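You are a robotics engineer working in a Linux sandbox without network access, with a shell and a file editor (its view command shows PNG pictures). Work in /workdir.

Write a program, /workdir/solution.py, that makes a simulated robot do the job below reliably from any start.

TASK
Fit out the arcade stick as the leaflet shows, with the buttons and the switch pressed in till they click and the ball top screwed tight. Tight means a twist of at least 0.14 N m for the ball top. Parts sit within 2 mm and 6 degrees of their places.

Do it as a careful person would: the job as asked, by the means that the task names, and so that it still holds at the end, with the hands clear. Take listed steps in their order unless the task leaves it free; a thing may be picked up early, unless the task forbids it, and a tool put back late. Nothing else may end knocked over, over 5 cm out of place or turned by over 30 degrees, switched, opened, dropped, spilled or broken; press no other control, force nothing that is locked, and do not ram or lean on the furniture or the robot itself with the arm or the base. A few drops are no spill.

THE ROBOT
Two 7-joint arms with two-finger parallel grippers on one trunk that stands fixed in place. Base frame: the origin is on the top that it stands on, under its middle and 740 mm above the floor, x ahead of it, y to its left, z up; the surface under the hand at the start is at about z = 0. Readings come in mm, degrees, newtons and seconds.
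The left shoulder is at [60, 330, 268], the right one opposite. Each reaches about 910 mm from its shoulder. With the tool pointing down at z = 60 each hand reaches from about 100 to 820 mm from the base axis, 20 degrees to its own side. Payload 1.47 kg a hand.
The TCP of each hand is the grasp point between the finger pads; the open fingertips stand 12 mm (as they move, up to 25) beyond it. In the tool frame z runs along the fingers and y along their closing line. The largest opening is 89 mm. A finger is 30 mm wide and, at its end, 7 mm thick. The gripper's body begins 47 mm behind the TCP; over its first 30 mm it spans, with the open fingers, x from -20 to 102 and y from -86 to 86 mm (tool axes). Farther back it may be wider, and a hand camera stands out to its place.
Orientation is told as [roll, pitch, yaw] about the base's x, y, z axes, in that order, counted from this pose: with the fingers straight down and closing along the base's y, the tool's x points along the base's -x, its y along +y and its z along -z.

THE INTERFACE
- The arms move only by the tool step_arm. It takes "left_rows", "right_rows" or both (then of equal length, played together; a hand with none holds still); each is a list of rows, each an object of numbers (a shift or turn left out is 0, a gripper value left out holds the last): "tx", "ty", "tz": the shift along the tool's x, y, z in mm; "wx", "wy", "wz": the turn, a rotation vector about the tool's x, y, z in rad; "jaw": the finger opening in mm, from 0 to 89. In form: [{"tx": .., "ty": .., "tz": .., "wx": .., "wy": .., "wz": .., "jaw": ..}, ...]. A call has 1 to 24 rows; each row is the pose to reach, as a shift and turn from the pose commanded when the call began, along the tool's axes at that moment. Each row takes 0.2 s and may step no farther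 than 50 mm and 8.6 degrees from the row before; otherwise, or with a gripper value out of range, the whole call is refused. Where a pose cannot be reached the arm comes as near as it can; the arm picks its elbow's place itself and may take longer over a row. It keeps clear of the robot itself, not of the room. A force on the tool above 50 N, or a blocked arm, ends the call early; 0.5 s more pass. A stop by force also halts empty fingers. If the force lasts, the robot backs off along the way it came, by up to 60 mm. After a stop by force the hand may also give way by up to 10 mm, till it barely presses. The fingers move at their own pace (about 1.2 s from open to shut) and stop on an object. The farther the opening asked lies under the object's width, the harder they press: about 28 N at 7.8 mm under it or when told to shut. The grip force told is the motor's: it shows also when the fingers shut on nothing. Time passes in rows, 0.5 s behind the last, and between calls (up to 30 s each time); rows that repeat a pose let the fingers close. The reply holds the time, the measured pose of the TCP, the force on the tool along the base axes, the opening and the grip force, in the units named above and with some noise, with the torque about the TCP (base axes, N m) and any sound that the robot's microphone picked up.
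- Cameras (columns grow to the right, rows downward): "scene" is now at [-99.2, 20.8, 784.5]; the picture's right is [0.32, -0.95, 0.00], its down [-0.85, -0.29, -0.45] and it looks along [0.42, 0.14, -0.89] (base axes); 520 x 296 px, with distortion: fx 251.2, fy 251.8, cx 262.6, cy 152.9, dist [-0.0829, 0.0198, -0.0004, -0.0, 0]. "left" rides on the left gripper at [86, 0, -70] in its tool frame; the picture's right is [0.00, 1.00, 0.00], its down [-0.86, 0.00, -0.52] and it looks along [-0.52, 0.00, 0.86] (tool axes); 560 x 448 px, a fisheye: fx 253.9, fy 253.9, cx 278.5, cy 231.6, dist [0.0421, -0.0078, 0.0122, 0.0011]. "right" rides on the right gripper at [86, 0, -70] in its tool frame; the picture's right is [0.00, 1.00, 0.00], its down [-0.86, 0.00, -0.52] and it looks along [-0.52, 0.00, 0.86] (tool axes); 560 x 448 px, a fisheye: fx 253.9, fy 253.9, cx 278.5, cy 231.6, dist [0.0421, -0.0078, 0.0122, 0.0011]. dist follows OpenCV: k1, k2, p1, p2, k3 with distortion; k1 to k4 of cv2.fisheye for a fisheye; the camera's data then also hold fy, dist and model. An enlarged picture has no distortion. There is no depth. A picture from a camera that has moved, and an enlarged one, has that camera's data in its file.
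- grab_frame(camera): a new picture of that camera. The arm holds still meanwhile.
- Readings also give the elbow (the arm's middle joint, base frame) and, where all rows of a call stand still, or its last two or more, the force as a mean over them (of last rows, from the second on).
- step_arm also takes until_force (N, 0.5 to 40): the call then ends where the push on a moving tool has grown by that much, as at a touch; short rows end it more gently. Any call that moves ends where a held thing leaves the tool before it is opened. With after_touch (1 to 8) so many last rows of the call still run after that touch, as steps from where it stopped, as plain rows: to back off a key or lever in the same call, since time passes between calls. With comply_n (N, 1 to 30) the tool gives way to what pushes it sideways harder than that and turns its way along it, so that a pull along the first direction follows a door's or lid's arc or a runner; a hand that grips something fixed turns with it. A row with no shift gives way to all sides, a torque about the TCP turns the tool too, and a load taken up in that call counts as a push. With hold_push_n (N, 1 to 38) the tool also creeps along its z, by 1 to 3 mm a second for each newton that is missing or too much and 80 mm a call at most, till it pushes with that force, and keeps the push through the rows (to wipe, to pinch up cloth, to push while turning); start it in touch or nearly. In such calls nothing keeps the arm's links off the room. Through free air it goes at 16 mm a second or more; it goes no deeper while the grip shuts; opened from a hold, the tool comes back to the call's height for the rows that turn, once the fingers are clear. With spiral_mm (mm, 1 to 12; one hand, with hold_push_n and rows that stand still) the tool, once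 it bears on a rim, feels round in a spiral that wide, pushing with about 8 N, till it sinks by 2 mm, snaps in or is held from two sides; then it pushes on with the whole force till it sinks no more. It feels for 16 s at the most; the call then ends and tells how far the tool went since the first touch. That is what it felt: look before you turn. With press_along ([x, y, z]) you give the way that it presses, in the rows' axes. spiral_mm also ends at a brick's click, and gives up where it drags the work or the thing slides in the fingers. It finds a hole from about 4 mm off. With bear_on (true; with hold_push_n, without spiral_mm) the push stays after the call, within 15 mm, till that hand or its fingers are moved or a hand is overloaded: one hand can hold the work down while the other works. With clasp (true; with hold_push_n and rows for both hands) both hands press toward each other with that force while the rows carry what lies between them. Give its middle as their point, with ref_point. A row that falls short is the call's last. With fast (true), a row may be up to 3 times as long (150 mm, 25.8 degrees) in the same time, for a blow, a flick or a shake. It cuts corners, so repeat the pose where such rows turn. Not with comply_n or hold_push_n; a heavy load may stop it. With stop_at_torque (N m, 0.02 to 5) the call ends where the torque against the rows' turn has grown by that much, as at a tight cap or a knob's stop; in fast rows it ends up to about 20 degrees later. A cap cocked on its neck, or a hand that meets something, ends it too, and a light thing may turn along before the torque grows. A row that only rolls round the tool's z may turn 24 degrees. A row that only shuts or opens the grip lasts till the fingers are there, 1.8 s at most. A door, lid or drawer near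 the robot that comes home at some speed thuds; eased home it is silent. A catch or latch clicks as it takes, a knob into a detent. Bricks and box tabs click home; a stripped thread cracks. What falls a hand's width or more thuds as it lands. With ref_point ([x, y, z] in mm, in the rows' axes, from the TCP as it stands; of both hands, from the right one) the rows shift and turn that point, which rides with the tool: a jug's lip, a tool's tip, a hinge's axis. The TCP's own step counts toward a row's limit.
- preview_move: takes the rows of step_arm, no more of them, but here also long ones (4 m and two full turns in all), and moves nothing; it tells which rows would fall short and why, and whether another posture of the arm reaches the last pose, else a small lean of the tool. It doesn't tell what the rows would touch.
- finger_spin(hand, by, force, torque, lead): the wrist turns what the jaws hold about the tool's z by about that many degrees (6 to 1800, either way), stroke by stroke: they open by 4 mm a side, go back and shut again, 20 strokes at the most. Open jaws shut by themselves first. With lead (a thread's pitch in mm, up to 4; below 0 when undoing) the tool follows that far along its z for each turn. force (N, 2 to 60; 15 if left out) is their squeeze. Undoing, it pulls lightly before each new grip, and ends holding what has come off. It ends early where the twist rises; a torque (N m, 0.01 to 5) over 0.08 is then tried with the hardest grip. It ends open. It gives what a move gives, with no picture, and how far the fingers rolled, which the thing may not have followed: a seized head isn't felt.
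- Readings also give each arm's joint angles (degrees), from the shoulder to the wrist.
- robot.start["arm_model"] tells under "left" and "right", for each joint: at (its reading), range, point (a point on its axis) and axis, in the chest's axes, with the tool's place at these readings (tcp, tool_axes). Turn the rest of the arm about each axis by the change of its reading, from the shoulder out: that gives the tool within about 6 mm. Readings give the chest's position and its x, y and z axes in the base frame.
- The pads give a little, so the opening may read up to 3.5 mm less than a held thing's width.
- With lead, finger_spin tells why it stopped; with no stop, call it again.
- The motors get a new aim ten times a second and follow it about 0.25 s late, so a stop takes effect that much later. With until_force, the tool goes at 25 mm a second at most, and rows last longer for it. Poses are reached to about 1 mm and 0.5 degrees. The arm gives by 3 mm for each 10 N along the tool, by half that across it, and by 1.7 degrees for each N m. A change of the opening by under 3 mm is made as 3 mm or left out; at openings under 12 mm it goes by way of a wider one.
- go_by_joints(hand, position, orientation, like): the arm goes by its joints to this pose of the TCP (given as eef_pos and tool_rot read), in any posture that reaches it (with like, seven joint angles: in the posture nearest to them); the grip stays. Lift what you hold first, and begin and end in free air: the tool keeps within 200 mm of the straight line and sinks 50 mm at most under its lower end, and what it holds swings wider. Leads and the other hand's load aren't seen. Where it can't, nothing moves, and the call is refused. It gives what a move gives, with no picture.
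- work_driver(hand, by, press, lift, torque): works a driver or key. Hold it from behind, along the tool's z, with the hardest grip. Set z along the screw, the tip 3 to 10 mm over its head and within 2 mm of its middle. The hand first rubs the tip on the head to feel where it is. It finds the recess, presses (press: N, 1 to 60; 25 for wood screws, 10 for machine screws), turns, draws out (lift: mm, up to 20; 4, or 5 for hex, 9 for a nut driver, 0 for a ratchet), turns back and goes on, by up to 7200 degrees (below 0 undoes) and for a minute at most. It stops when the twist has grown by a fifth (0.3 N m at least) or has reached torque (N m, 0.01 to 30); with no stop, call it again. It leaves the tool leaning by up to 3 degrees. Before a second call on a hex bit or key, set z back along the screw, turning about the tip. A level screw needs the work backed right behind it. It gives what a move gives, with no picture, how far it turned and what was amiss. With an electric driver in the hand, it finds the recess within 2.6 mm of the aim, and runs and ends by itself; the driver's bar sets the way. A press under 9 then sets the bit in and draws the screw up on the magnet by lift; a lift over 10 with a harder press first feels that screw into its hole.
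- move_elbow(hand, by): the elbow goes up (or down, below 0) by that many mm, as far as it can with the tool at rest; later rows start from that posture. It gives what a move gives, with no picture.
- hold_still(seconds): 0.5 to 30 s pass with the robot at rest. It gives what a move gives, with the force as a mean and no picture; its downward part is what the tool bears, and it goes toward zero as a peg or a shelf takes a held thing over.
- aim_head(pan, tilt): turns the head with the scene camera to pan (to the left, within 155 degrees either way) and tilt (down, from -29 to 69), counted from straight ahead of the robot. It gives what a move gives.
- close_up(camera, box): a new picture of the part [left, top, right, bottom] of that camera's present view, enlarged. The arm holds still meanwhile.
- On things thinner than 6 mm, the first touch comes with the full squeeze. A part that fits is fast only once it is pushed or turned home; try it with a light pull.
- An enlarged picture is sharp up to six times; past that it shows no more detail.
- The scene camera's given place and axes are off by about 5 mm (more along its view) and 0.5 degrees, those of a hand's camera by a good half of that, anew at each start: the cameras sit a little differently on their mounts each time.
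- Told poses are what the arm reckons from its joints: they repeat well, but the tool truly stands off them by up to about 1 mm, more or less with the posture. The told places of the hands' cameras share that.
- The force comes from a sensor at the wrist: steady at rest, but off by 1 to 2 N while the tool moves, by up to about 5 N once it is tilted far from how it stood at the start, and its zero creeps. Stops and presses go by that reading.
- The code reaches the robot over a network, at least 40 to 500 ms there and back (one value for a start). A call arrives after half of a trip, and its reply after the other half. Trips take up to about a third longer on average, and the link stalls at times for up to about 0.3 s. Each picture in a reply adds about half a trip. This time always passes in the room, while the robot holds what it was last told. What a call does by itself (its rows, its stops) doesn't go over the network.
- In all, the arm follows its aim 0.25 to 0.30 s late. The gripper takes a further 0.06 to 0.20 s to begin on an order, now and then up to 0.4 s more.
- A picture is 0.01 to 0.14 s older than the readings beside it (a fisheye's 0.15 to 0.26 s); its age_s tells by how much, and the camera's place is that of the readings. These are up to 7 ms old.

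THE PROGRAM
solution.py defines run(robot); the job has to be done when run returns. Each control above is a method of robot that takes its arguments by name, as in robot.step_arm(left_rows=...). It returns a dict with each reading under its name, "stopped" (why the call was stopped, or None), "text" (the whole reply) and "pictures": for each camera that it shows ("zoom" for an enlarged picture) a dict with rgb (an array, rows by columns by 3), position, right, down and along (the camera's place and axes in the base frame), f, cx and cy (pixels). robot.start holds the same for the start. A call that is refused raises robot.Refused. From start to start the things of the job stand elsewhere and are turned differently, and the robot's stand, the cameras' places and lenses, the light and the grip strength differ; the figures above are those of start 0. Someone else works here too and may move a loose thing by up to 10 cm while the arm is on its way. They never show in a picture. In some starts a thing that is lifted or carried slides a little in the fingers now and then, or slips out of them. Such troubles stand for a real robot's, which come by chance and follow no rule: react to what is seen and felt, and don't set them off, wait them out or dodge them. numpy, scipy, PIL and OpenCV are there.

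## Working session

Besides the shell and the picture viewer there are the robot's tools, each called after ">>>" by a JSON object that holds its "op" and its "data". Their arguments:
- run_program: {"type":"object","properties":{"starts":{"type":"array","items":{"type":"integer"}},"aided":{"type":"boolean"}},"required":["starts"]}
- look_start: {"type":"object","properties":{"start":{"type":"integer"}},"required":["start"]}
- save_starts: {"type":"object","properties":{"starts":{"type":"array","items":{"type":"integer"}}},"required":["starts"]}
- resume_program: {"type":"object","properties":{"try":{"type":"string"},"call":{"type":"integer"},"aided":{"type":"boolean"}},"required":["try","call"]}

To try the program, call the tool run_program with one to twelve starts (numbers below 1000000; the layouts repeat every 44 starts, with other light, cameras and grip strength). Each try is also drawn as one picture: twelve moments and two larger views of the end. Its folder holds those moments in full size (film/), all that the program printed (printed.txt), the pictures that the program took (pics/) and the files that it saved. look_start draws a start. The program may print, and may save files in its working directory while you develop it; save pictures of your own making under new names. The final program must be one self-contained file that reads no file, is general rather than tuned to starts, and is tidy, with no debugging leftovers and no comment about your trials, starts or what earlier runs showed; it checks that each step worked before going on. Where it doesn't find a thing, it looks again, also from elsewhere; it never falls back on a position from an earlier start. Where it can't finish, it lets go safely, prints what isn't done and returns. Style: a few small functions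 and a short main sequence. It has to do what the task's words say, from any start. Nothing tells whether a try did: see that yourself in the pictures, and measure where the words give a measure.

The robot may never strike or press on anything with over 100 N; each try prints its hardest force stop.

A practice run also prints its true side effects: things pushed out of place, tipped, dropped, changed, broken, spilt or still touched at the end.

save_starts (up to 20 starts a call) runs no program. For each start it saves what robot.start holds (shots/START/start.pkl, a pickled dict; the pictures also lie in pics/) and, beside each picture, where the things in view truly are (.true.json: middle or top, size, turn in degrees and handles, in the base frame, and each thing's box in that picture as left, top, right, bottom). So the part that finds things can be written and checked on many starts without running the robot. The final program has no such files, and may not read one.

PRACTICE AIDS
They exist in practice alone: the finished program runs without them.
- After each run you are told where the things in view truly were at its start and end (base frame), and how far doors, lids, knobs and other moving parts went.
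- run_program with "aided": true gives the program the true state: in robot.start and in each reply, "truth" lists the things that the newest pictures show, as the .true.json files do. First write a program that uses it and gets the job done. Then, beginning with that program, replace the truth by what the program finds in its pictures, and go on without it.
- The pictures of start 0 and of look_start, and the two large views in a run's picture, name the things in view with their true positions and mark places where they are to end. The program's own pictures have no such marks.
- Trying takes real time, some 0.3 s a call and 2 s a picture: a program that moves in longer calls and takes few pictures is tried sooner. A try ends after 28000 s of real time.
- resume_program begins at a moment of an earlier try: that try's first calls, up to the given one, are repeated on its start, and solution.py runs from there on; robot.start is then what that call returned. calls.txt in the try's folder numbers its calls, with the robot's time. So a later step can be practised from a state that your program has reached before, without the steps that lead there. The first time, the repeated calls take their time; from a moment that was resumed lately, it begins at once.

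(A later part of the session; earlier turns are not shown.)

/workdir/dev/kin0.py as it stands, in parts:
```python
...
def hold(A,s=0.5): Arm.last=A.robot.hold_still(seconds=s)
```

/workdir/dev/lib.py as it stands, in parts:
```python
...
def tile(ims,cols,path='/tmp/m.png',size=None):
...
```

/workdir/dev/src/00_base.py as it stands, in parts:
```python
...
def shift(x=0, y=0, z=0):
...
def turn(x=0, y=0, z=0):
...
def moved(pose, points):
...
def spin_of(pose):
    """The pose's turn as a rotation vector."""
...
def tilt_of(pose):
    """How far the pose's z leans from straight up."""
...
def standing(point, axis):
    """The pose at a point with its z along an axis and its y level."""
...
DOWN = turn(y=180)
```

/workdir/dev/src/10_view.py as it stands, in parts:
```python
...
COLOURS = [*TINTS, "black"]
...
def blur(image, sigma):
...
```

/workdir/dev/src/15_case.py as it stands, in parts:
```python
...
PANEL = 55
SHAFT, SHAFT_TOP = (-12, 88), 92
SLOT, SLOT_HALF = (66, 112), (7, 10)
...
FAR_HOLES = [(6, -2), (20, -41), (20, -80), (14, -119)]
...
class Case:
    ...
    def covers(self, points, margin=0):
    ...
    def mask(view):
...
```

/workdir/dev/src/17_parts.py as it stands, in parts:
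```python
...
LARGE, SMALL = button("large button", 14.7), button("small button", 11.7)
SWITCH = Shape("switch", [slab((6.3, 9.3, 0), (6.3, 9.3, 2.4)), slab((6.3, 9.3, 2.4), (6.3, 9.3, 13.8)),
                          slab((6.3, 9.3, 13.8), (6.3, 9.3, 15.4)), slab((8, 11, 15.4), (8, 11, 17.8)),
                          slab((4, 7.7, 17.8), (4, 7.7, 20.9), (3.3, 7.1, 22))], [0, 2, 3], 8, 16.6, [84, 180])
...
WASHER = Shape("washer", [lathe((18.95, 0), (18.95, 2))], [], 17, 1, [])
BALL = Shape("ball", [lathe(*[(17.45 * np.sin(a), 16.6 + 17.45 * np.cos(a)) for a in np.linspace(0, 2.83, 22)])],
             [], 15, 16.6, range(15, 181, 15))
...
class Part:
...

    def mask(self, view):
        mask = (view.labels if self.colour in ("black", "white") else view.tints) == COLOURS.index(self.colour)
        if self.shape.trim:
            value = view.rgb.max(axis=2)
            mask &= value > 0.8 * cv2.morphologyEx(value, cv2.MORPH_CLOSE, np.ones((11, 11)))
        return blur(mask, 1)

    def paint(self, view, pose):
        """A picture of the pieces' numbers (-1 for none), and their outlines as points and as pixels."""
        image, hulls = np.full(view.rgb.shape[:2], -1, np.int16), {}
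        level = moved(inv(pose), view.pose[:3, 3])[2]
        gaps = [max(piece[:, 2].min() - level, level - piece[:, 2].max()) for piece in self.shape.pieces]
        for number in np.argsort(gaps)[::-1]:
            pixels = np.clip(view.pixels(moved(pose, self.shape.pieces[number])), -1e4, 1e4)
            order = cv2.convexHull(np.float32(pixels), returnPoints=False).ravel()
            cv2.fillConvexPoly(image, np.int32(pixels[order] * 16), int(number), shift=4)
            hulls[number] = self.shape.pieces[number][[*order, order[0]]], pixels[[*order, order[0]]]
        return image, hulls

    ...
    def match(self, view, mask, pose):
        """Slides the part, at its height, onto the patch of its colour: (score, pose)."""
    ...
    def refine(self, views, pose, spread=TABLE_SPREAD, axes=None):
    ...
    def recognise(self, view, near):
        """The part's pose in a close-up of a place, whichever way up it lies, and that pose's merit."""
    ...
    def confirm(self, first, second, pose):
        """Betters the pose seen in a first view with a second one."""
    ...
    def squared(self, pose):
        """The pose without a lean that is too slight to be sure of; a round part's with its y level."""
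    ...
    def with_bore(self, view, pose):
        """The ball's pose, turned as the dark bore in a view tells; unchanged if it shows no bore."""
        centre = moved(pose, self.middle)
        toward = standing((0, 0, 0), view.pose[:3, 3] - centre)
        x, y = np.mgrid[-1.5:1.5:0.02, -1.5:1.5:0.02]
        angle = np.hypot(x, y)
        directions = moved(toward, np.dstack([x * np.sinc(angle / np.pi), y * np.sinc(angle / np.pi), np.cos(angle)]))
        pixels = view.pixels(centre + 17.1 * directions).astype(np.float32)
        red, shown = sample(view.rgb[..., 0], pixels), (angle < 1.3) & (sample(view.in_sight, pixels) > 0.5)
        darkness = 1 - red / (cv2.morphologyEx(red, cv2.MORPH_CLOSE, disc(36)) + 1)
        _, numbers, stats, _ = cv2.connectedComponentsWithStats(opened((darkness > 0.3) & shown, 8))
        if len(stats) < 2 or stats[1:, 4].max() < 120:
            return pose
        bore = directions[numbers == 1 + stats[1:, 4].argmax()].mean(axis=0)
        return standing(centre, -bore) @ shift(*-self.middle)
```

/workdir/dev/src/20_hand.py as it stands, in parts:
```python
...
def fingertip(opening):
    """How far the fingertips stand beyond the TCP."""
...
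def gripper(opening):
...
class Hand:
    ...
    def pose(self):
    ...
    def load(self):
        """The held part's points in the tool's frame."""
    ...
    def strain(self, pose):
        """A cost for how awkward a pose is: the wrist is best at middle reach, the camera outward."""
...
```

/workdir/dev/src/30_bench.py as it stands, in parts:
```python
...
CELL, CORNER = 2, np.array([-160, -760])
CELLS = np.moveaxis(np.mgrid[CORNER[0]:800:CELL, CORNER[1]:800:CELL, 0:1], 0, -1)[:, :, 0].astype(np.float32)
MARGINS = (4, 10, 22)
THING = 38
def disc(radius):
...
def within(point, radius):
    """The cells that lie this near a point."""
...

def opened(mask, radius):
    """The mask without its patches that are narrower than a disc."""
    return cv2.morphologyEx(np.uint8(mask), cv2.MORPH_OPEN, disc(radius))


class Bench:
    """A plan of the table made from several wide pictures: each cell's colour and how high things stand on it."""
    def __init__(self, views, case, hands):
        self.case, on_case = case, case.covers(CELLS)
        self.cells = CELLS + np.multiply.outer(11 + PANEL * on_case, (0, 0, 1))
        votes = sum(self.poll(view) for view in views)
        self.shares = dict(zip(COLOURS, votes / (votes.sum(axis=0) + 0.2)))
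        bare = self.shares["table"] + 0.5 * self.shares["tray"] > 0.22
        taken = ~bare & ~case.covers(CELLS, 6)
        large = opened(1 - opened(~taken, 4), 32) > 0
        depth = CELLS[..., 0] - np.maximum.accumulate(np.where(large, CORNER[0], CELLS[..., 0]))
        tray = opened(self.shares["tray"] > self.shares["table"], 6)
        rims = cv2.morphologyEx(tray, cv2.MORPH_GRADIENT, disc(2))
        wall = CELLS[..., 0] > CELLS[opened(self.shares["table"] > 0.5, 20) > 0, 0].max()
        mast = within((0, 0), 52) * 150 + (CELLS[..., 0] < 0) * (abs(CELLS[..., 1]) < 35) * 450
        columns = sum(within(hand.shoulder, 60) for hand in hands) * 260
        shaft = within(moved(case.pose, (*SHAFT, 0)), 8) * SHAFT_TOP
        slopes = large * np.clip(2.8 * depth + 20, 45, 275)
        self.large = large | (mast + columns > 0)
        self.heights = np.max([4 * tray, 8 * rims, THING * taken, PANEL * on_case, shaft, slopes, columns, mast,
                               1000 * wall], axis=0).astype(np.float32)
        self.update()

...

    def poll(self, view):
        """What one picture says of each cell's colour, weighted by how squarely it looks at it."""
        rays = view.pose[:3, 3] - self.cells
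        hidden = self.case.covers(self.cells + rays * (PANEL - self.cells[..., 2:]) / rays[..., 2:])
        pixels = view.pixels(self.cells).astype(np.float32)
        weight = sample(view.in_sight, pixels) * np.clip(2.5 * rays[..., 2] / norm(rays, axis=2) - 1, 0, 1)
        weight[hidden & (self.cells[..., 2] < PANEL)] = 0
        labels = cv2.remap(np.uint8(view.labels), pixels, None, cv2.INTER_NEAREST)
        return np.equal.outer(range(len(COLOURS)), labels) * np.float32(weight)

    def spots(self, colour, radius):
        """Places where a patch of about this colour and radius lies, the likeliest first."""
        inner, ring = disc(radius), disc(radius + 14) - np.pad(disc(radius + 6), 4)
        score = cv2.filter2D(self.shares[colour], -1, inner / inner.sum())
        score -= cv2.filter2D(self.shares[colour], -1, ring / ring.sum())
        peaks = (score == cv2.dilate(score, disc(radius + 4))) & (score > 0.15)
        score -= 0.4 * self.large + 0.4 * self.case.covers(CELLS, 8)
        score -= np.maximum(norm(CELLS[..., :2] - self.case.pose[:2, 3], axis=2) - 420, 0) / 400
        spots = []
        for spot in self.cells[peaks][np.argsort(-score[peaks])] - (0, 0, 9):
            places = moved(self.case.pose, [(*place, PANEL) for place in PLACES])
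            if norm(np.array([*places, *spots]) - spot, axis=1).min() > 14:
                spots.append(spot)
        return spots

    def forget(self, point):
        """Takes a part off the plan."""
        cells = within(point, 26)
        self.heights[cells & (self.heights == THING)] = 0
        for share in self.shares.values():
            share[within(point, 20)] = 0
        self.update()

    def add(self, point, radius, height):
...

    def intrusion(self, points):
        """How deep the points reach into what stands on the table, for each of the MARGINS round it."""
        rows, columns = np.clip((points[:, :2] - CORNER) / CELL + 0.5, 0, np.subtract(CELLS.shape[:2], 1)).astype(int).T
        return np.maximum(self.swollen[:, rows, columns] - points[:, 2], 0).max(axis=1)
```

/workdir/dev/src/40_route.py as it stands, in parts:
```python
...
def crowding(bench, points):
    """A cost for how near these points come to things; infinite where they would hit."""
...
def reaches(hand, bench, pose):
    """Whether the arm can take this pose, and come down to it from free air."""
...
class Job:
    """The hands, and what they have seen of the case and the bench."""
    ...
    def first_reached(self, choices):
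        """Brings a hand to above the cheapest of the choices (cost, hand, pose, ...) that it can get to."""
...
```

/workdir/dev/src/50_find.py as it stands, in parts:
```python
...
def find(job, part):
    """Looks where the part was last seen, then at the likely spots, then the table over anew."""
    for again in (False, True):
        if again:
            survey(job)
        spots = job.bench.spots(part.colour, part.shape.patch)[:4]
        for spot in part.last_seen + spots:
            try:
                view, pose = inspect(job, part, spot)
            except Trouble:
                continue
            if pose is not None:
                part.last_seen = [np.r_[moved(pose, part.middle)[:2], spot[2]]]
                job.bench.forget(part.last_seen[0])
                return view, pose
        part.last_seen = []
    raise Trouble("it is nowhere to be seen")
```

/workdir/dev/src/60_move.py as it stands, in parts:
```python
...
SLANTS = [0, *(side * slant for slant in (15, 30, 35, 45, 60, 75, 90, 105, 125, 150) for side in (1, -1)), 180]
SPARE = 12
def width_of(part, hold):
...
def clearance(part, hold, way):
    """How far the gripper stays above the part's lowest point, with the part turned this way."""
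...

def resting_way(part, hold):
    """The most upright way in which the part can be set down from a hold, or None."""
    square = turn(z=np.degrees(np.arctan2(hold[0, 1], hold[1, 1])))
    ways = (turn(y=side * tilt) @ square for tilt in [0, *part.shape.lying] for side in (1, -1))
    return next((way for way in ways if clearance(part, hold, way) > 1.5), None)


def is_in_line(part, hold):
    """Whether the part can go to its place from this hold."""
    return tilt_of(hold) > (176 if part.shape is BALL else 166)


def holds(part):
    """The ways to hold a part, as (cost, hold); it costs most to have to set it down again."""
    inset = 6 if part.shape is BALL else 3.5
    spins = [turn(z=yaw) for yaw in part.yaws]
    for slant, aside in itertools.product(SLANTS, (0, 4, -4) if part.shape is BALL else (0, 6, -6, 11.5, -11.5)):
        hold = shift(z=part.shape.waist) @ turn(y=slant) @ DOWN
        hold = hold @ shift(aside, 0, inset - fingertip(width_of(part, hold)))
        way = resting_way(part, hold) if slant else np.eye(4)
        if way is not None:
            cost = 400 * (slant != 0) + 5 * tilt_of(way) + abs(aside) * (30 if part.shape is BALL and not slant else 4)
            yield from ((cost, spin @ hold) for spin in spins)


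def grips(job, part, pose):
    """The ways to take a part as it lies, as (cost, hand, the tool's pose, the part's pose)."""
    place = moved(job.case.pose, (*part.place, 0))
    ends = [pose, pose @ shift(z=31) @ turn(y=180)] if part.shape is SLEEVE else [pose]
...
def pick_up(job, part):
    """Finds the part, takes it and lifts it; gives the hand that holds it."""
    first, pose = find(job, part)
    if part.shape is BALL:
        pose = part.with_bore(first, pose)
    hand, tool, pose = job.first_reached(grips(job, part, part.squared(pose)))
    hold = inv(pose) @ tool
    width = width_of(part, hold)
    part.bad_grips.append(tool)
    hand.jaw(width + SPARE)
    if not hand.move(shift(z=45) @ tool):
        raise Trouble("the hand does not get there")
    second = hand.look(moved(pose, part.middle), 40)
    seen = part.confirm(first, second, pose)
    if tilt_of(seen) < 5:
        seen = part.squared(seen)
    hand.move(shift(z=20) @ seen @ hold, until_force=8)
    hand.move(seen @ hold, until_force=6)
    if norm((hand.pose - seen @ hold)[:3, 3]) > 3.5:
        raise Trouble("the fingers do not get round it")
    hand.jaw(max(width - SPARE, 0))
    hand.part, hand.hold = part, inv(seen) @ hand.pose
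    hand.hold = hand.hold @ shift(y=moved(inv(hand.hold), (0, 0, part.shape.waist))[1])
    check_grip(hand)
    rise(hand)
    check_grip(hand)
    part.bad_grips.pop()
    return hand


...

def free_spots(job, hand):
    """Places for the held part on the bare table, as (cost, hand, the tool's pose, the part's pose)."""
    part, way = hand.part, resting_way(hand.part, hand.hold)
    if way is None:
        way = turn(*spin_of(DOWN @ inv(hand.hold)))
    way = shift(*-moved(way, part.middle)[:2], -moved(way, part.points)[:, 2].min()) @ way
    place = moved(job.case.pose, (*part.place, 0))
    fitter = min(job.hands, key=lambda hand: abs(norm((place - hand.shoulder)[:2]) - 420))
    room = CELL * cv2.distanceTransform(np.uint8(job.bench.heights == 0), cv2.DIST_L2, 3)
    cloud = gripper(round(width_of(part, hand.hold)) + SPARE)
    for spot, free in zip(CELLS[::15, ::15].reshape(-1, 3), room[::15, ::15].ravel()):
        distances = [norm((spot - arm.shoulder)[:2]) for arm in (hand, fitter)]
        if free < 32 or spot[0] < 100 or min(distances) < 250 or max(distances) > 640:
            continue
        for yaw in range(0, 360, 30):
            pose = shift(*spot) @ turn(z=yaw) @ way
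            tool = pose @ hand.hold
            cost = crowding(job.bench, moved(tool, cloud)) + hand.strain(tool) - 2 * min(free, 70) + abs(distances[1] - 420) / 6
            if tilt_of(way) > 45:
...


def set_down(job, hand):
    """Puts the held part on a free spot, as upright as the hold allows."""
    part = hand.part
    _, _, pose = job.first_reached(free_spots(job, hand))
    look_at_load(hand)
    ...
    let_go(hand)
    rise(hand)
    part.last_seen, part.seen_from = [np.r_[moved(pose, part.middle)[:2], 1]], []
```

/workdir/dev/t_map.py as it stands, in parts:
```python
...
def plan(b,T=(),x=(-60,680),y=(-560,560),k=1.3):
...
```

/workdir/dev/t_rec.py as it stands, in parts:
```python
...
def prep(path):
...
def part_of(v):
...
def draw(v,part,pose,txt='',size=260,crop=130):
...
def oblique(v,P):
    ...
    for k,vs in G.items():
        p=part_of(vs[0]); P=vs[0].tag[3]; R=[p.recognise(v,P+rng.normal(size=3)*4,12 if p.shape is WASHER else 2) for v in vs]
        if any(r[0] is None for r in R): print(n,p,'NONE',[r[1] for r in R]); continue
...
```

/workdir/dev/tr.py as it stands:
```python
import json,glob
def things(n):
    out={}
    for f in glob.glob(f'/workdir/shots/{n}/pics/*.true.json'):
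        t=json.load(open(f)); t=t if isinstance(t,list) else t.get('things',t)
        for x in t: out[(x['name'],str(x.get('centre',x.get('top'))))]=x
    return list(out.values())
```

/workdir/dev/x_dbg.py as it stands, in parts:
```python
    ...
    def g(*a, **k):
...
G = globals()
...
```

View /tmp/m.png

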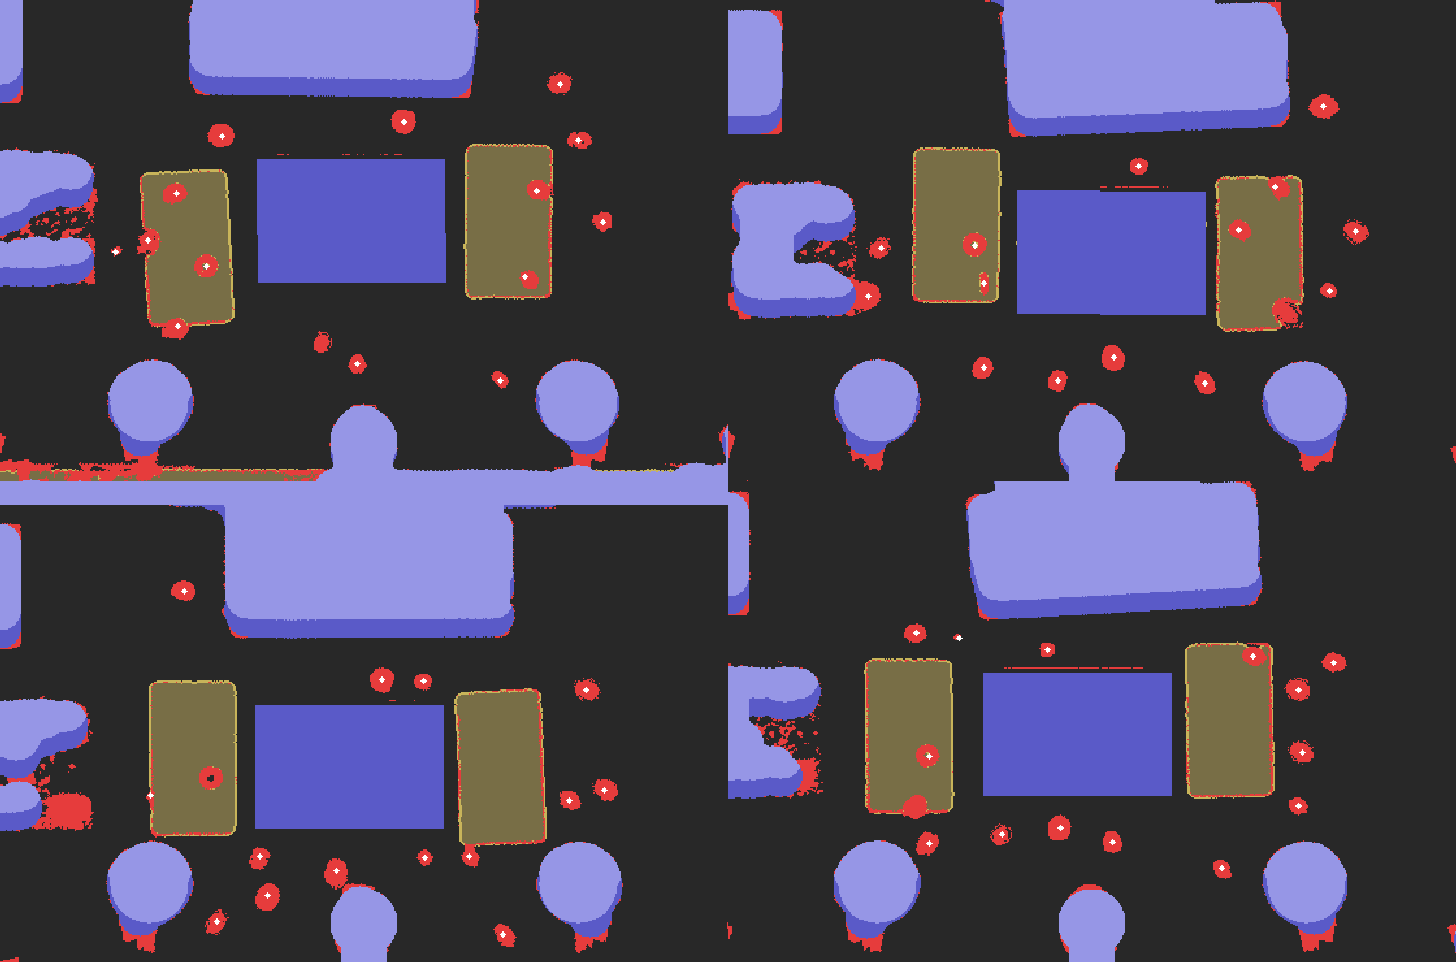

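```bash
cd /workdir; python - <<'E'
import sys,numpy as np,pickle,collections
sys.path.insert(0,'dev')
from tr import things
D=collections.defaultdict(list)
for n in range(20):
    for t in things(n):
        if not any(k in t['name'] for k in('arcade button','ball top','rocker switch','shaft sleeve','dust washer')): D[t['name']].append((t.get('size'),t.get('foot_top_z')))
for k,v in D.items(): print(k,len(v),v[0])
E
cat > /tmp/t1.py <<'E'
exec(open('/workdir/dev/t_map.py').read().split("if __name__=='__main__':\n  ims=[]\n  for n in (4,16,17,10):\n    H,V,c=prep(f'runs/017_start{n}/views.pkl'); b=")[0])
ims=[]
for n in (4,16,17,10):
    H,V,c=prep(f'runs/017_start{n}/views.pkl'); b=Bench([v for v in V if v.tag=='survey'],c,list(H.values())); S=b.shares
    col=sum(S[k] for k in('blue','purple','red','orange','yellow','green'))
    im=np.uint8(255*np.dstack([S['black'],S['white'],col]).clip(0,1))[50:420,100:660][::-1,::-1]; ims.append(cv2.resize(im,None,fx=1.3,fy=1.3))
tile(ims,2)
E
python /tmp/t1.py
```

```text
kitting tray 7 ([130.0, 236.0, 18.0], [0.0, 18.0])
arcade stick case 3 ([290.0, 190.0, 92.0], [0.0, 92.0])
leaflet 9 ([420.0, 193.0, 265.0], [0.0, 265.0])
purple thumb cap 1 ([18.0, 18.0, 18.0], [4.0, 22.0])
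```

View /tmp/m.png

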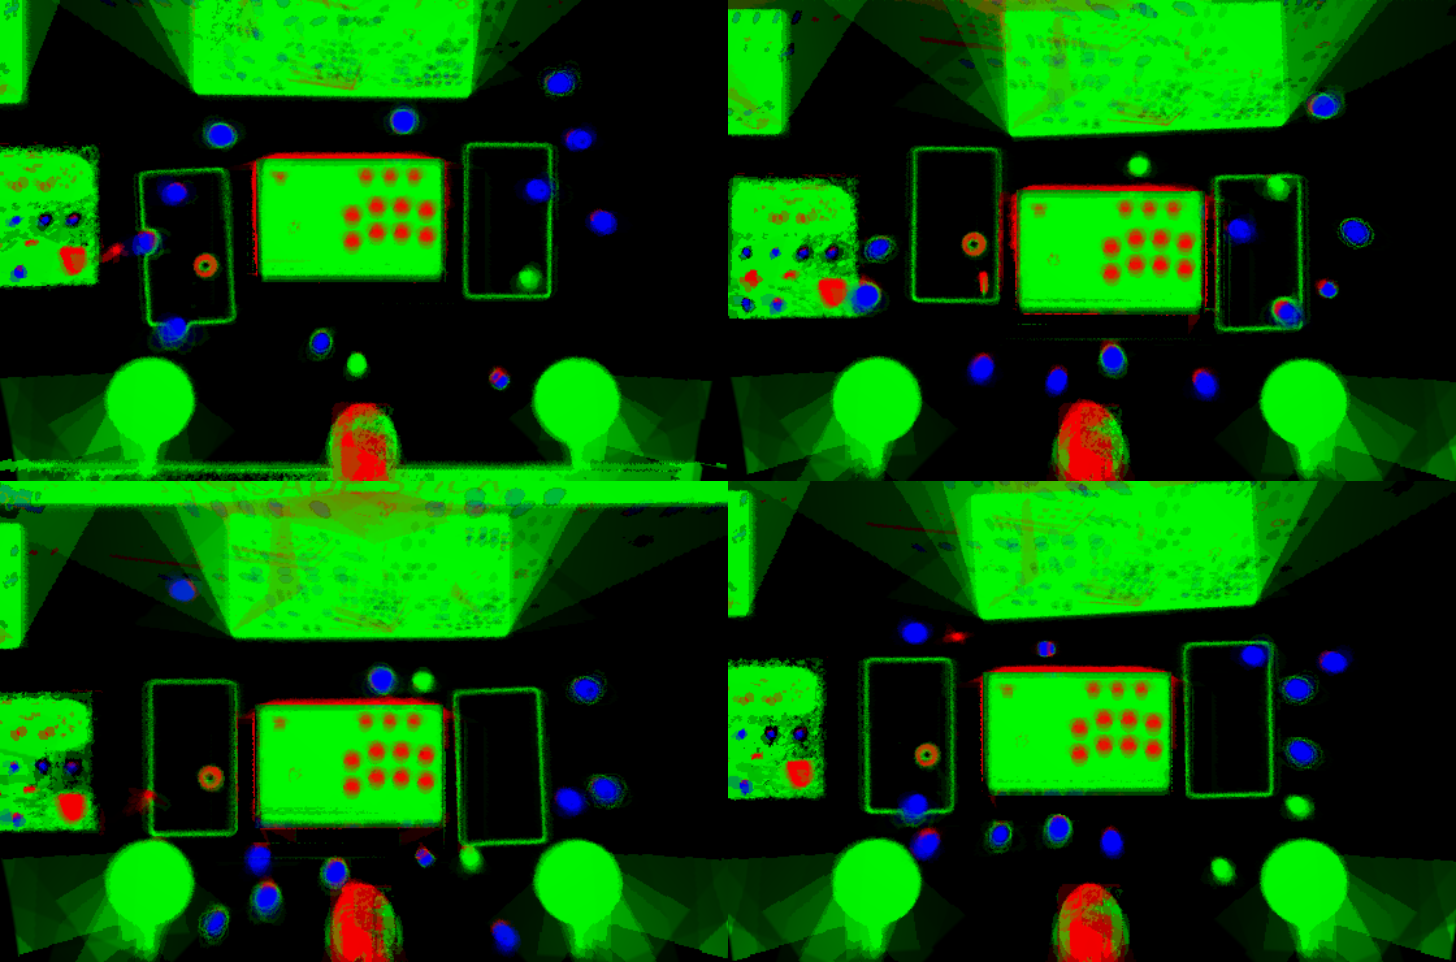

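```bash
cd /workdir; python - <<'E'
s=open('dev/src/30_bench.py').read()
a=s.index("        bare = self.shares"); b=s.index("    def poll(")
s=s[:a]+'''        taken = (self.shares["table"] + 0.5 * self.shares["tray"] < 0.22) & ~case.covers(CELLS, 6)
        self.large = opened(grown(grown(taken, 4), -4), 32)
        coloured = sum(self.shares[colour] for colour in COLOURS[3:]) > 0.4
        self.things = (opened(taken, 4) & ~grown(self.large, 14) | grown(self.large, -12)
                       | grown(opened(coloured & ~case.covers(CELLS, 14), 2), 2))
        tray = opened(self.shares["tray"] > self.shares["table"], 6)
        rims = grown(tray, 2) & ~grown(tray, -2) | self.large
        self.fixed = np.max([4 * tray, 8 * rims, PANEL * on_case, self.tall_things(hands)], axis=0).astype(np.float32)
        self.update()

    def tall_things(self, hands):
        """The heights of the leaflets that lean behind the case, the wall, the robot and the stick's shaft."""
        x, y, _ = np.moveaxis(CELLS, -1, 0)
        leaflets = grown(self.large, 4) & (x > self.case.pose[0, 3] + 150)
        depth = x - np.maximum.accumulate(np.where(leaflets, CORNER[0], x))
        return np.max([leaflets * np.clip(2.8 * depth + 20, 45, 275),
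                       1000 * (x > x[opened(self.shares["table"] > 0.5, 20)].max()),
                       150 * within((0, 0), 52) + 450 * (x < 0) * (abs(y) < 35),
                       *(260 * within(hand.shoulder, 60) for hand in hands),
                       SHAFT_TOP * within(moved(self.case.pose, (*SHAFT, 0)), 8)], axis=0)

    def update(self):
        self.heights = np.maximum(self.fixed, np.float32(THING) * self.things)
        self.swollen = np.array([cv2.dilate(self.heights, disc(margin)) for margin in MARGINS])

'''+s[b:]
s=s.replace('''    return cv2.morphologyEx(np.uint8(mask), cv2.MORPH_OPEN, disc(radius))
''','''    return grown(grown(mask, -radius), radius)
''').replace('''def opened(''','''def grown(mask, radius):
    return (cv2.dilate if radius > 0 else cv2.erode)(np.uint8(mask), disc(abs(radius))) > 0


def opened(''')
a=s.index("    def forget("); b=s.index("    def intrusion(")
s=s[:a]+'''    def forget(self, point):
        """Takes a part off the plan."""
        self.things[within(point, 28)] = False
        for share in self.shares.values():
            share[within(point, 20)] = 0
        self.update()

'''+s[b:]
s=s.replace("score -= 0.4 * self.large + 0.4 * self.case.covers(CELLS, 8)","score -= 0.4 * (grown(self.large, -10) | (self.fixed > 20) | self.case.covers(CELLS, 10))")
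open('dev/src/30_bench.py','w').write(s)
s=open('dev/src/17_parts.py').read()
s=s.replace("cv2.connectedComponentsWithStats(opened((darkness > 0.3) & shown, 8))","cv2.connectedComponentsWithStats(np.uint8(opened((darkness > 0.3) & shown, 8)))")
open('dev/src/17_parts.py','w').write(s)
s=open('dev/src/60_move.py').read()
s=s.replace('''    inset = 6 if part.shape is BALL else 3.5
''','''    pad_points = [(0, 6), (4, 5)] if part.shape is BALL else [(0, 3.5), (6, 3.5), (9, 2.6), (11.5, 3)]
''').replace('''    for slant, aside in itertools.product(SLANTS, (0, 4, -4) if part.shape is BALL else (0, 6, -6, 11.5, -11.5)):
''','''    for slant, (aside, inset) in itertools.product(SLANTS, {(side * x, z) for x, z in pad_points for side in (1, -1)}):
''')
s=s.replace("spot[0] < 100 or min","spot[0] < 100 or abs(spot[1]) > 480 or min")
open('dev/src/60_move.py','w').write(s)
E
cat > dev/t_plan.py <<'E'
exec(open('/workdir/dev/t_map.py').read().split("if __name__=='__main__':\n  ims=[]\n  for n in (4,16,17,10):\n    H,V,c=prep(f'runs/017_start{n}/views.pkl'); b=")[0])
ims=[]
for n in (4,16,17,10):
    H,V,c=prep(f'runs/017_start{n}/views.pkl'); R=H['left'].robot; job=Job(R); job.hands=list(H.values()); job.case=c
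    job.bench=Bench([v for v in V if v.tag=='survey'],c,job.hands); G={}; ims.append(plan(job.bench,[v.tag[3] for v in V if v.tag[0]=='part']))
    for v in V:
        if v.tag[0]=='part': G.setdefault(v.tag[1],[]).append(v)
    for k,vs in G.items():
        p=part_of(vs[0]); p.place=SHAFT if p.shape.name in('ball','sleeve','washer') else SLOT if p.shape is SWITCH else FAR_HOLES[1]; P=vs[0].tag[3]
        sp=job.bench.spots(p.colour,p.shape.patch); d=[norm((s-P)[:2]) for s in sp]
        if p.shape in(LARGE,SMALL) and vs[0].tag[4]<10 and min(norm(P[:2]),norm(P[:2]-(60,330)),norm(P[:2]-(60,-330)))>150: continue
        v=max(vs,key=lambda v:oblique(v,P)); pose,m=p.recognise(v,P*[1,1,0]+[0,0,12 if p.shape is WASHER else 2]); keep=job.bench.things.copy(); job.bench.forget(P)
        if p.shape is BALL: pose=p.with_bore(vs[1],pose)
        t=time.time(); ch=sorted((g for g in grips(job,p,p.squared(pose)) if g[0]<np.inf),key=lambda g:g[0]); i,g=next(((i,g) for i,g in enumerate(ch) if reaches(g[1],job.bench,g[2])),(None,None))
        if g is None: print(n,p,P,'NO GRIP',len(ch)); continue
        h=g[1]; hold=inv(g[3])@g[2]; w=resting_way(p,hold)
        print(n,str(p)[4:],P[:2],'#',np.argmin(d),'t%.0f'%tilt_of(pose),len(ch),i,'cost %.0f'%g[0],h.name,'lean %.0f slant %.0f'%(180-tilt_of(g[2]),180-tilt_of(hold)),'aside %.1f'%moved(inv(hold),(0,0,p.shape.waist))[0],'rest',None if w is None else round(tilt_of(w)))
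        if not is_in_line(p,hold):
            t=time.time(); h.part,h.hold=p,hold; ch=sorted((g for g in free_spots(job,h) if g[0]<np.inf),key=lambda g:g[0]); i,g=next(((i,g) for i,g in enumerate(ch) if reaches(g[1],job.bench,g[2])),(None,None)); h.part=None
            print('     stage',len(ch),i,*([g[3][:3,3],g[3][:3,2],'cost %.0f'%g[0]] if g else []))
        job.bench.things=keep; job.bench.update()
tile(ims,2)
E
python dev/t_plan.py
```

```text
4 black sleeve [293. 382.] # 0 t3 1290 0 cost 39 left lean 0 slant 0 aside -0.0 rest 0
4 black washer [270. 243.] # 0 t6 336 0 cost 25 left lean 6 slant 0 aside 0.0 rest None
4 blue large button [310. 333.] # 1 t77 34 0 cost 936 left lean 15 slant 75 aside -11.5 rest 85
     stage 174 0 [181.65 -63.28  14.78] [-0.86 -0.5   0.09] cost 151
4 white small button [120.  10.] # 0 t0 1340 0 cost 38 right lean 0 slant 0 aside 0.0 rest 0
4 purple switch [  95. -209.] # 0 t82 30 0 cost 487 left lean 52 slant 30 aside -9.0 rest 0
     stage 369 0 [170. -70.   0.] [0. 0. 1.] cost -133
4 red ball [179. 286.] # 2 t0 88 1 cost 77 right lean 0 slant 0 aside 0.0 rest 0
16 black sleeve [244. 166.] # 0 t88 102 0 cost 593 left lean 28 slant 60 aside 9.0 rest 0
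     stage 0 None
16 black washer [303. 180.] # 0 t1 116 0 cost 49 right lean 0 slant 0 aside 0.0 rest None
16 red large button [130. -33.] # 0 t1 1230 0 cost 9 left lean 0 slant 0 aside 0.0 rest 0
16 blue large button [95. 52.] # 0 t1 486 0 cost 80 right lean 0 slant 0 aside -11.5 rest 0
16 purple switch [ 233. -366.] # 0 t82 88 5 cost 871 left lean 8 slant 90 aside 0.0 rest 84
     stage 491 8 [479.47 344.53   6.35] [-0.86  0.5   0.1 ] cost 115
16 the red ball [224. 344.  17.] NO GRIP 0
17 black sleeve [197. 329.] # 0 t0 1844 0 cost 33 right lean 0 slant 0 aside 0.0 rest 0
17 blue large button [ 189. -315.] # 0 t1 1240 0 cost 65 left lean 0 slant 0 aside 0.0 rest 0
17 red large button [80. 43.] # 0 t0 74 0 cost 443 right lean 15 slant 15 aside -6.0 rest 0
     stage 24 0 [380.  50.   0.] [0. 0. 1.] cost -68
17 green large button [ -18. -214.] # 0 t7 998 168 cost 445 left lean 37 slant 30 aside 0.0 rest 0
     stage 325 0 [470. 410.   0.] [0. 0. 1.] cost -138
17 orange small button [  3. 227.] # 0 t1 728 19 cost 444 right lean 35 slant 35 aside -0.0 rest 0
     stage 18 0 [380.  50.   0.] [0. 0. 1.] cost -52
17 purple switch [100. -93.] # 0 t82 56 0 cost 836 left lean 8 slant 90 aside 0.0 rest 84
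     stage 471 0 [480.94 410.     6.35] [-0.99  0.    0.1 ] cost 90
17 red ball [ 43. 148.] # 1 t0 232 0 cost 17 right lean 0 slant 0 aside 0.0 rest 0
10 black sleeve [439. 205.] # 0 t3 1654 0 cost 5 left lean 0 slant 0 aside 0.0 rest 0
10 black washer [257. 251.] # 1 t0 336 0 cost 22 right lean 0 slant 0 aside -0.0 rest None
10 blue large button [124. -31.] # 0 t70 254 0 cost 419 right lean 10 slant 60 aside -0.0 rest 0
     stage 1 None
10 green large button [122. 251.] # 1 t1 42 0 cost 479 right lean 45 slant 45 aside -0.0 rest 0
     stage 3 0 [440. -40.   0.] [0. 0. 1.] cost 57
10 white small button [  84. -200.] # 0 t0 1444 0 cost 23 left lean 0 slant 0 aside 0.0 rest 0
10 white small button [ 181. -317.] # 0 t0 1202 2 cost 94 left lean 0 slant 0 aside -11.5 rest 0
10 the purple switch [420.  68.   8.] NO GRIP 0
```

```bash
cd /workdir; python - <<'E'
s=open('dev/src/30_bench.py').read()
s=s.replace("leaflets = grown(self.large, 4) & (x >","leaflets = self.large & (x >").replace("np.clip(2.8 * depth + 20, 45, 275)","np.minimum(2.8 * depth + 11, 275)")
open('dev/src/30_bench.py','w').write(s)
E
cat > /tmp/t1.py <<'E'
exec(open('/workdir/dev/t_map.py').read().split("if __name__=='__main__':\n  ims=[]\n  for n in (4,16,17,10):\n    H,V,c=prep(f'runs/017_start{n}/views.pkl'); b=")[0])
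ims=[]
for n,name in ((16,'ball'),(10,'rocker'),(10,'XX')):
    H,V,c=prep(f'runs/017_start{n}/views.pkl'); R=H['left'].robot; job=Job(R); job.hands=list(H.values()); job.case=c
    job.bench=Bench([v for v in V if v.tag=='survey'],c,job.hands)
    vs=[v for v in V if v.tag[0]=='part' and (name in v.tag[2] or name=='XX' and v.tag[3][0]==124)]
    p=part_of(vs[0]); P=vs[0].tag[3]; v=max(vs,key=lambda v:oblique(v,P)); pose,m=p.recognise(v,P*[1,1,0]+[0,0,2]); job.bench.forget(P)
    if p.shape is BALL: pose=p.with_bore(vs[1],pose)
    print(P,pose[:3,2],c.pose[:2,3],m,oblique(v,P)); x,y=int(P[0]),int(P[1]); ims.append(plan(job.bench,[P],(x-100,x+100),(y-100,y+100),4))
    ims.append(cv2.resize(v.picture['rgb'],(400,400)))
tile(ims[::2]+ims[1::2],3)
E
python /tmp/t1.py
```

```text
[224. 344.  17.] [ 0.02 -0.76 -0.64] [290.96 -29.46] 1.0 21.514440963299545
[420.  68.   8.] [ 0.07 -0.99  0.14] [290.46  21.47] 0.856117980857384 21.91884571649899
[124. -31.  14.] [0.37 0.86 0.35] [290.46  21.47] 0.5255012343509495 22.108620669619526
```

View /tmp/m.png

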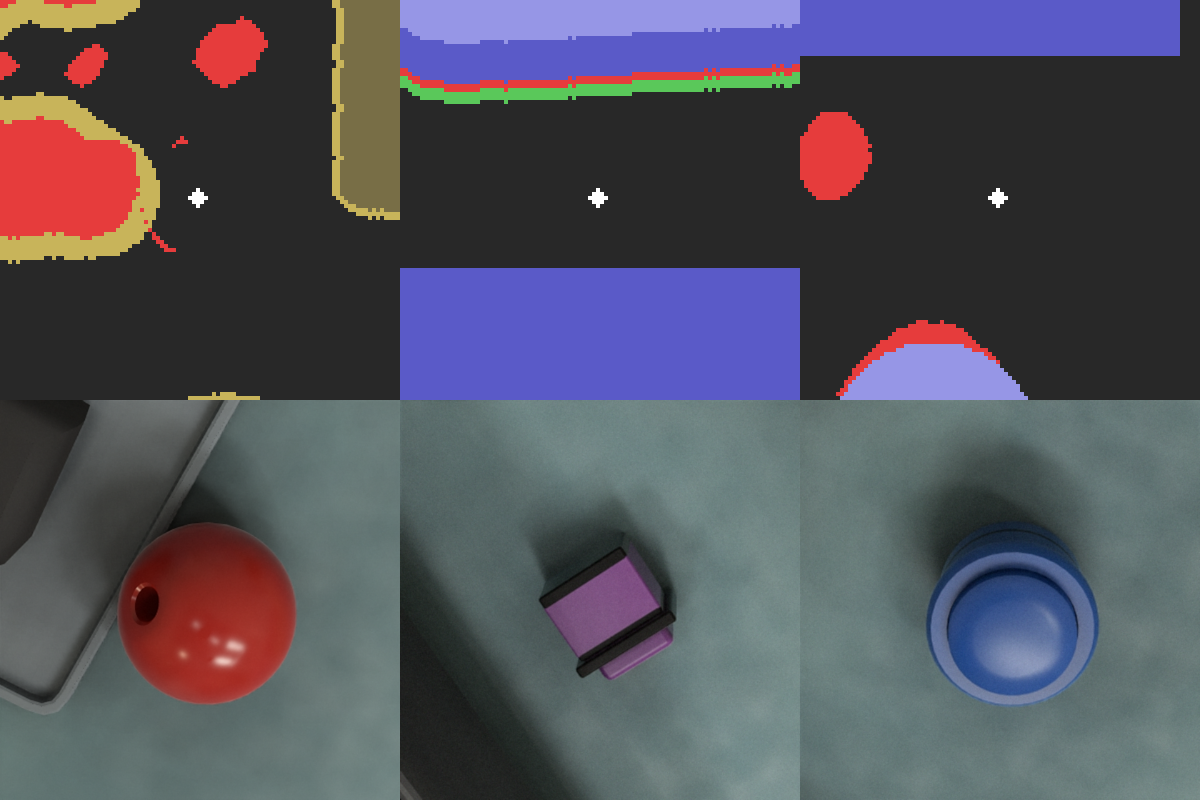

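```bash
cd /workdir; cat > /tmp/t1.py <<'E'
exec(open('/workdir/dev/t_rec.py').read().split("if __name__")[0])
H,V,c=prep(f'runs/017_start10/views.pkl'); ims=[]
for v in V:
  if v.tag[0]=='part' and v.tag[3][0]==124:
    p=part_of(v); P=v.tag[3]*[1,1,0]+[0,0,2]; J,m=p.recognise(v,P); sc,U=p.match(v,p.mask(v),shift(*P)); U,sh=p.refine([v],U); print(m,tilt_of(J),sc,sh,tilt_of(U),v.hand.gains)
    ims+=[draw(v,p,J,crop=100,size=330),draw(v,p,U,crop=100,size=330),cv2.resize(np.uint8(255*p.mask(v))[100:-100,100:-100],(330,330))]
tile(ims,3)
E
python /tmp/t1.py
```

```text
0.9503520353504755 1.0174280438998102 0.9186132550239563 0.9605263157894737 1.0174280438998102 [0.99 1.   1.03]
0.5255012343509495 69.76488853576609 0.7466108798980713 0.6535947712418301 14.287074003891268 [0.99 1.   1.03]
```

View /tmp/m.png

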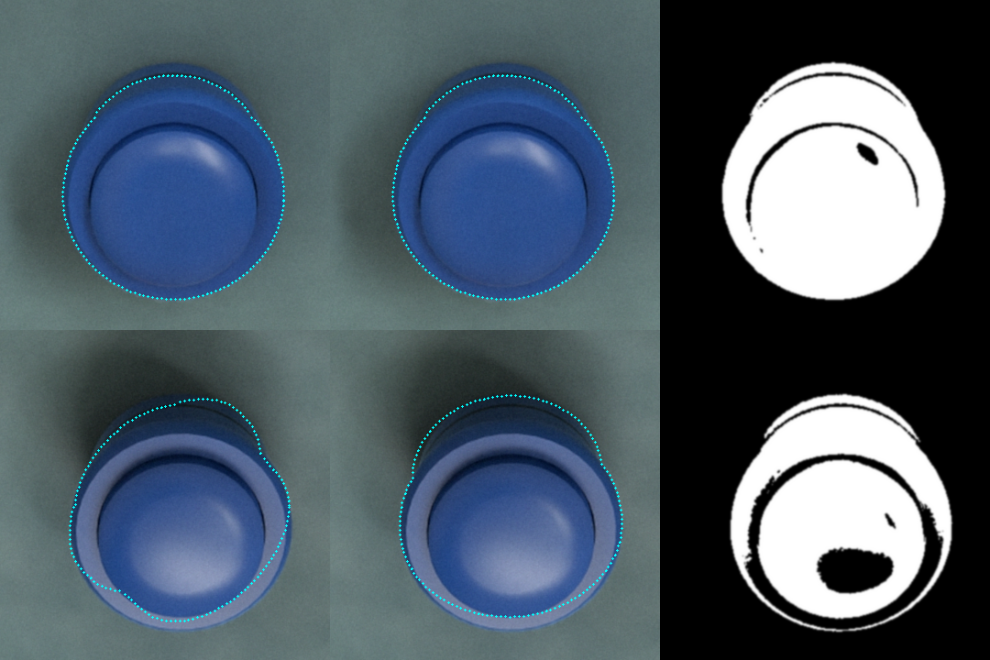

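```bash
cd /workdir; python - <<'E'
s=open('dev/src/17_parts.py').read()
a=s.index("    def mask(self"); b=s.index("    def paint(")
s=s[:a]+'''    def mask(self, view):
        """Where a view shows the part's colour; glare is bridged, thin dark lines are left out."""
        colours = [self.colour, *["purple"] * (self.colour in ("blue", "red"))]
        mask = np.isin(view.labels if self.colour in ("black", "white") else view.tints, list(map(COLOURS.index, colours)))
        if self.shape is not SWITCH:
            mask = grown(grown(opened(mask, 2), 20), -20)
        if self.shape.trim:
            value = view.rgb.max(axis=2)
            mask &= value > 0.8 * cv2.morphologyEx(value, cv2.MORPH_CLOSE, disc(12))
        return blur(mask, 1)

'''+s[b:]
open('dev/src/17_parts.py','w').write(s)

s=open('dev/src/30_bench.py').read()
s=s.replace('''    def forget(self, point):
        """Takes a part off the plan."""
        self.things[within(point, 28)] = False
''','''    def forget(self, point, radius):
        """Takes a part off the plan."""
        self.things = opened(self.things & ~within(point, radius + 19), 2)
''').replace("share[within(point, 20)] = 0","share[within(point, radius + 8)] = 0")
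open('dev/src/30_bench.py','w').write(s)
s=open('dev/src/50_find.py').read()
s=s.replace("job.bench.forget(part.last_seen[0])","job.bench.forget(part.last_seen[0], part.shape.patch)")
open('dev/src/50_find.py','w').write(s)

s=open('dev/src/60_move.py').read()
a=s.index("def resting_way("); b=s.index("def is_in_line(")
s=s[:a]+'''def resting_ways(part, hold):
    """The ways in which the part can be set down from a hold, the most upright first."""
    if abs(hold[2, 1]) < 0.5:
        square = turn(z=np.degrees(np.arctan2(hold[0, 1], hold[1, 1])))
        ways = (turn(y=side * tilt) @ square for tilt in [0, *part.shape.lying] for side in (1, -1)[:2 if tilt else 1])
    else:
        ways = [turn(*spin_of(DOWN @ inv(hold)))]
    return (way for way in ways if clearance(part, hold, way) > 1)


'''+s[b:]
s=s.replace('''        way = resting_way(part, hold) if slant else np.eye(4)
''','''        way = next(resting_ways(part, hold), None) if slant else np.eye(4)
''')
s=s.replace('''            yield from ((cost, spin @ hold) for spin in spins)
''','''            yield from ((cost, spin @ hold) for spin in spins)
    if part.shape.lying and part.shape is not BALL:
        for spin, roll, aside in itertools.product(spins, (90, -90), (0, 7, -7)):
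            endwise = shift(*part.middle) @ spin @ turn(y=90) @ DOWN @ turn(z=roll)
            yield 950 + 4 * abs(aside), endwise @ shift(aside, 0, 4 - fingertip(27))
''')
s=s.replace('''    hand.hold = hand.hold @ shift(y=moved(inv(hand.hold), (0, 0, part.shape.waist))[1])
''','''    hand.hold = hand.hold @ shift(y=(hand.load[:, 1].min() + hand.load[:, 1].max()) / 2)
''')
a=s.index("def free_spots("); b=s.index("def set_down(")
s=s[:a]+'''def free_spots(job, part):
    """Level places with room round them, as (cost, point)."""
    room = CELL * cv2.distanceTransform(np.uint8(job.bench.heights == 0), cv2.DIST_L2, 3)
    for spot, free in zip(CELLS[::12, ::12].reshape(-1, 3), room[::12, ::12].ravel()):
        if free > 30 and spot[0] > 100 and abs(spot[1]) < 480:
            yield 2 * max(0, 70 - free), spot
    if part.colour != "white" and part.shape is not BALL:
        yield from ((100, spot) for spot in moved(job.case.pose, [(-55, 45, PANEL), (50, 50, PANEL)]))


def landings(job, hand):
    """The ways to set the held part down where it is easy to take again, as (cost, hand, the tool's pose, the part's pose)."""
    part = hand.part
    place = moved(job.case.pose, (*part.place, 0))
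    fitter = min(job.hands, key=lambda hand: abs(norm((place - hand.shoulder)[:2]) - 420))
    cloud = gripper(round(width_of(part, hand.hold)) + SPARE)
    for way in itertools.islice(resting_ways(part, hand.hold), 2):
        way = shift(*-moved(way, part.middle)[:2], -moved(way, part.points)[:, 2].min()) @ way
        for base, spot in free_spots(job, part):
            distances = [norm((spot - arm.shoulder)[:2]) for arm in (hand, fitter)]
            if min(distances) < 230 or max(distances) > 660:
                continue
            for yaw in range(0, 360, 30):
                pose = shift(*spot) @ turn(z=yaw) @ way
                tool = pose @ hand.hold
                cost = base + 5 * tilt_of(way) + crowding(job.bench, moved(tool, cloud)) + hand.strain(tool)
                if tilt_of(way) > 45:
                    retake = standing(spot + (0, 0, 22), pose[:3, 2] * (1, 1, 0) + (0, 0, 0.7)) @ shift(z=10) @ DOWN
                    cost += min(crowding(job.bench, moved(retake, cloud)), 300)
                    cost += 100 * pose[:2, 2] @ (spot - fitter.shoulder)[:2] / distances[1]
                yield cost + abs(distances[1] - 420) / 6, hand, tool, pose


'''+s[b:]
s=s.replace("job.first_reached(free_spots(job, hand))","job.first_reached(landings(job, hand))")
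s=s.replace("[np.r_[moved(pose, part.middle)[:2], 1]], []","[np.r_[moved(pose, part.middle)[:2], moved(pose, part.points)[:, 2].min()]], []")
open('dev/src/60_move.py','w').write(s)
s=open('dev/t_plan.py').read()
s=s.replace("forget(P)","forget(P,p.shape.patch)").replace("w=resting_way(p,hold)","w=next(resting_ways(p,hold),None)").replace("free_spots(job,h)","landings(job,h)").replace("if g else []))","if g else []),'%.1fs'%(time.time()-t))")
s=s.replace("        h=g[1]; hold","        if g[0]<300: job.bench.things=keep; continue\n        h=g[1]; hold")
open('dev/t_plan.py','w').write(s)
s=open('dev/t_rec.py').read()
a=s.index("        p=part_of(vs[0]); P=vs[0].tag[3]; R=")
s=s[:a]+'''        p=part_of(vs[0]); P=vs[0].tag[3]; R=[p.recognise(v,P*[1,1,0]+rng.normal(size=3)*[4,4,0]+[0,0,12 if p.shape is WASHER else 2]) for v in vs]
        if any(r[0] is None for r in R): print(n,p,'NONE',[r[1] for r in R]); continue
        try: J=p.confirm(vs[0],vs[-1],R[0][0])
        except Trouble: print(n,p,'NOT CONFIRMED'); J=R[0][0]
        m=moved(J,p.middle); sh=min(r[1] for r in R)
        if sh<.7 or (max(abs(tilt_of(j)-vs[0].tag[4]) for j in [J]+[r[0] for r in R])>4 and p.shape is not BALL) or pat: 
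            print(n,str(p)[4:16],vs[0].tag[4],'J t%.1f'%(tilt_of(J)),(m-P).round(1),*['| %.2f t%.0f %.1f'%(r[1],tilt_of(r[0]),moved(r[0],p.middle)[2]-m[2]) for r in R])
            ims+=[draw(v,p,r[0],f'{n} {r[1]:.2f}') for v,r in zip(vs[:2],R)]
    print(n,len(G),time.time()-t)
  tile(ims[:18],6)
'''
open('dev/t_rec.py','w').write(s)
E
python dev/t_plan.py > /tmp/o1 2>&1 & python dev/t_rec.py; wait; cat /tmp/o1
```

```text
4 the black washer NOT CONFIRMED
4 black washer 0 J t14.7 [1.4 1.1 2.7] | 0.30 t15 0.0 | 0.94 t0 -2.6
4 14 11.169151782989502
16 yellow large 0 J t1.8 [-0.4 -1.  -0.2] | 0.96 t1 0.7 | 0.68 t0 0.3
16 14 10.408252954483032
17 13 9.374952793121338
10 14 11.05293893814087
4 blue large button [310. 333.] # 1 t77 446 0 cost 445 left lean 22 slant 60 aside -0.0 rest 0
     stage 280 27 [284.9   63.83  55.  ] [0. 0. 1.] cost 121 0.5s
4 purple switch [  95. -209.] # 0 t82 34 0 cost 487 left lean 52 slant 30 aside -9.0 rest 0
     stage 1247 0 [488. 320.   0.] [0. 0. 1.] cost 4 1.2s
16 black sleeve [244. 166.] # 0 t89 130 0 cost 599 left lean 29 slant 60 aside 9.0 rest 0
     stage 68 0 [341.09  20.41  55.  ] [0. 0. 1.] cost 107 0.2s
16 purple switch [ 233. -366.] # 0 t82 104 5 cost 871 left lean 8 slant 90 aside -0.0 rest 84
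     stage 962 23 [521.47 325.47   6.35] [-0.86 -0.5   0.1 ] cost 358 0.8s
16 red ball [224. 344.] # 1 t131 110 2 cost 694 right lean 26 slant 105 aside -0.0 rest 45
     stage 710 33 [ 416.   -486.38    9.12] [0.   0.87 0.5 ] cost 293 1.3s
17 red large button [80. 43.] # 0 t0 84 0 cost 443 right lean 15 slant 15 aside -6.0 rest 0
     stage 147 0 [392.  56.   0.] [0. 0. 1.] cost 62 0.2s
17 green large button [ -18. -214.] # 0 t7 1370 286 cost 435 left lean 37 slant 30 aside 0.0 rest 0
     stage 634 0 [464. 440.   0.] [0. 0. 1.] cost 3 0.3s
17 orange small button [  3. 227.] # 0 t2 730 19 cost 444 right lean 35 slant 35 aside 0.0 rest 0
     stage 114 0 [392.  56.   0.] [0. 0. 1.] cost 58 0.1s
17 purple switch [100. -93.] # 0 t82 62 0 cost 836 left lean 8 slant 90 aside -0.0 rest 84
     stage 840 0 [474.94 368.     6.35] [-0.99  0.    0.1 ] cost 316 0.6s
10 green large button [122. 251.] # 1 t1 176 0 cost 464 right lean 35 slant 35 aside -0.0 rest 0
     stage 48 2 [440.   8.   0.] [0. 0. 1.] cost 98 0.1s
10 purple switch [420.  68.] # 0 t82 4 0 cost 1067 left lean 8 slant 90 aside 0.0 rest 90
     stage 970 0 [475. 368.   8.] [-1.  0.  0.] cost 359 0.8s
```

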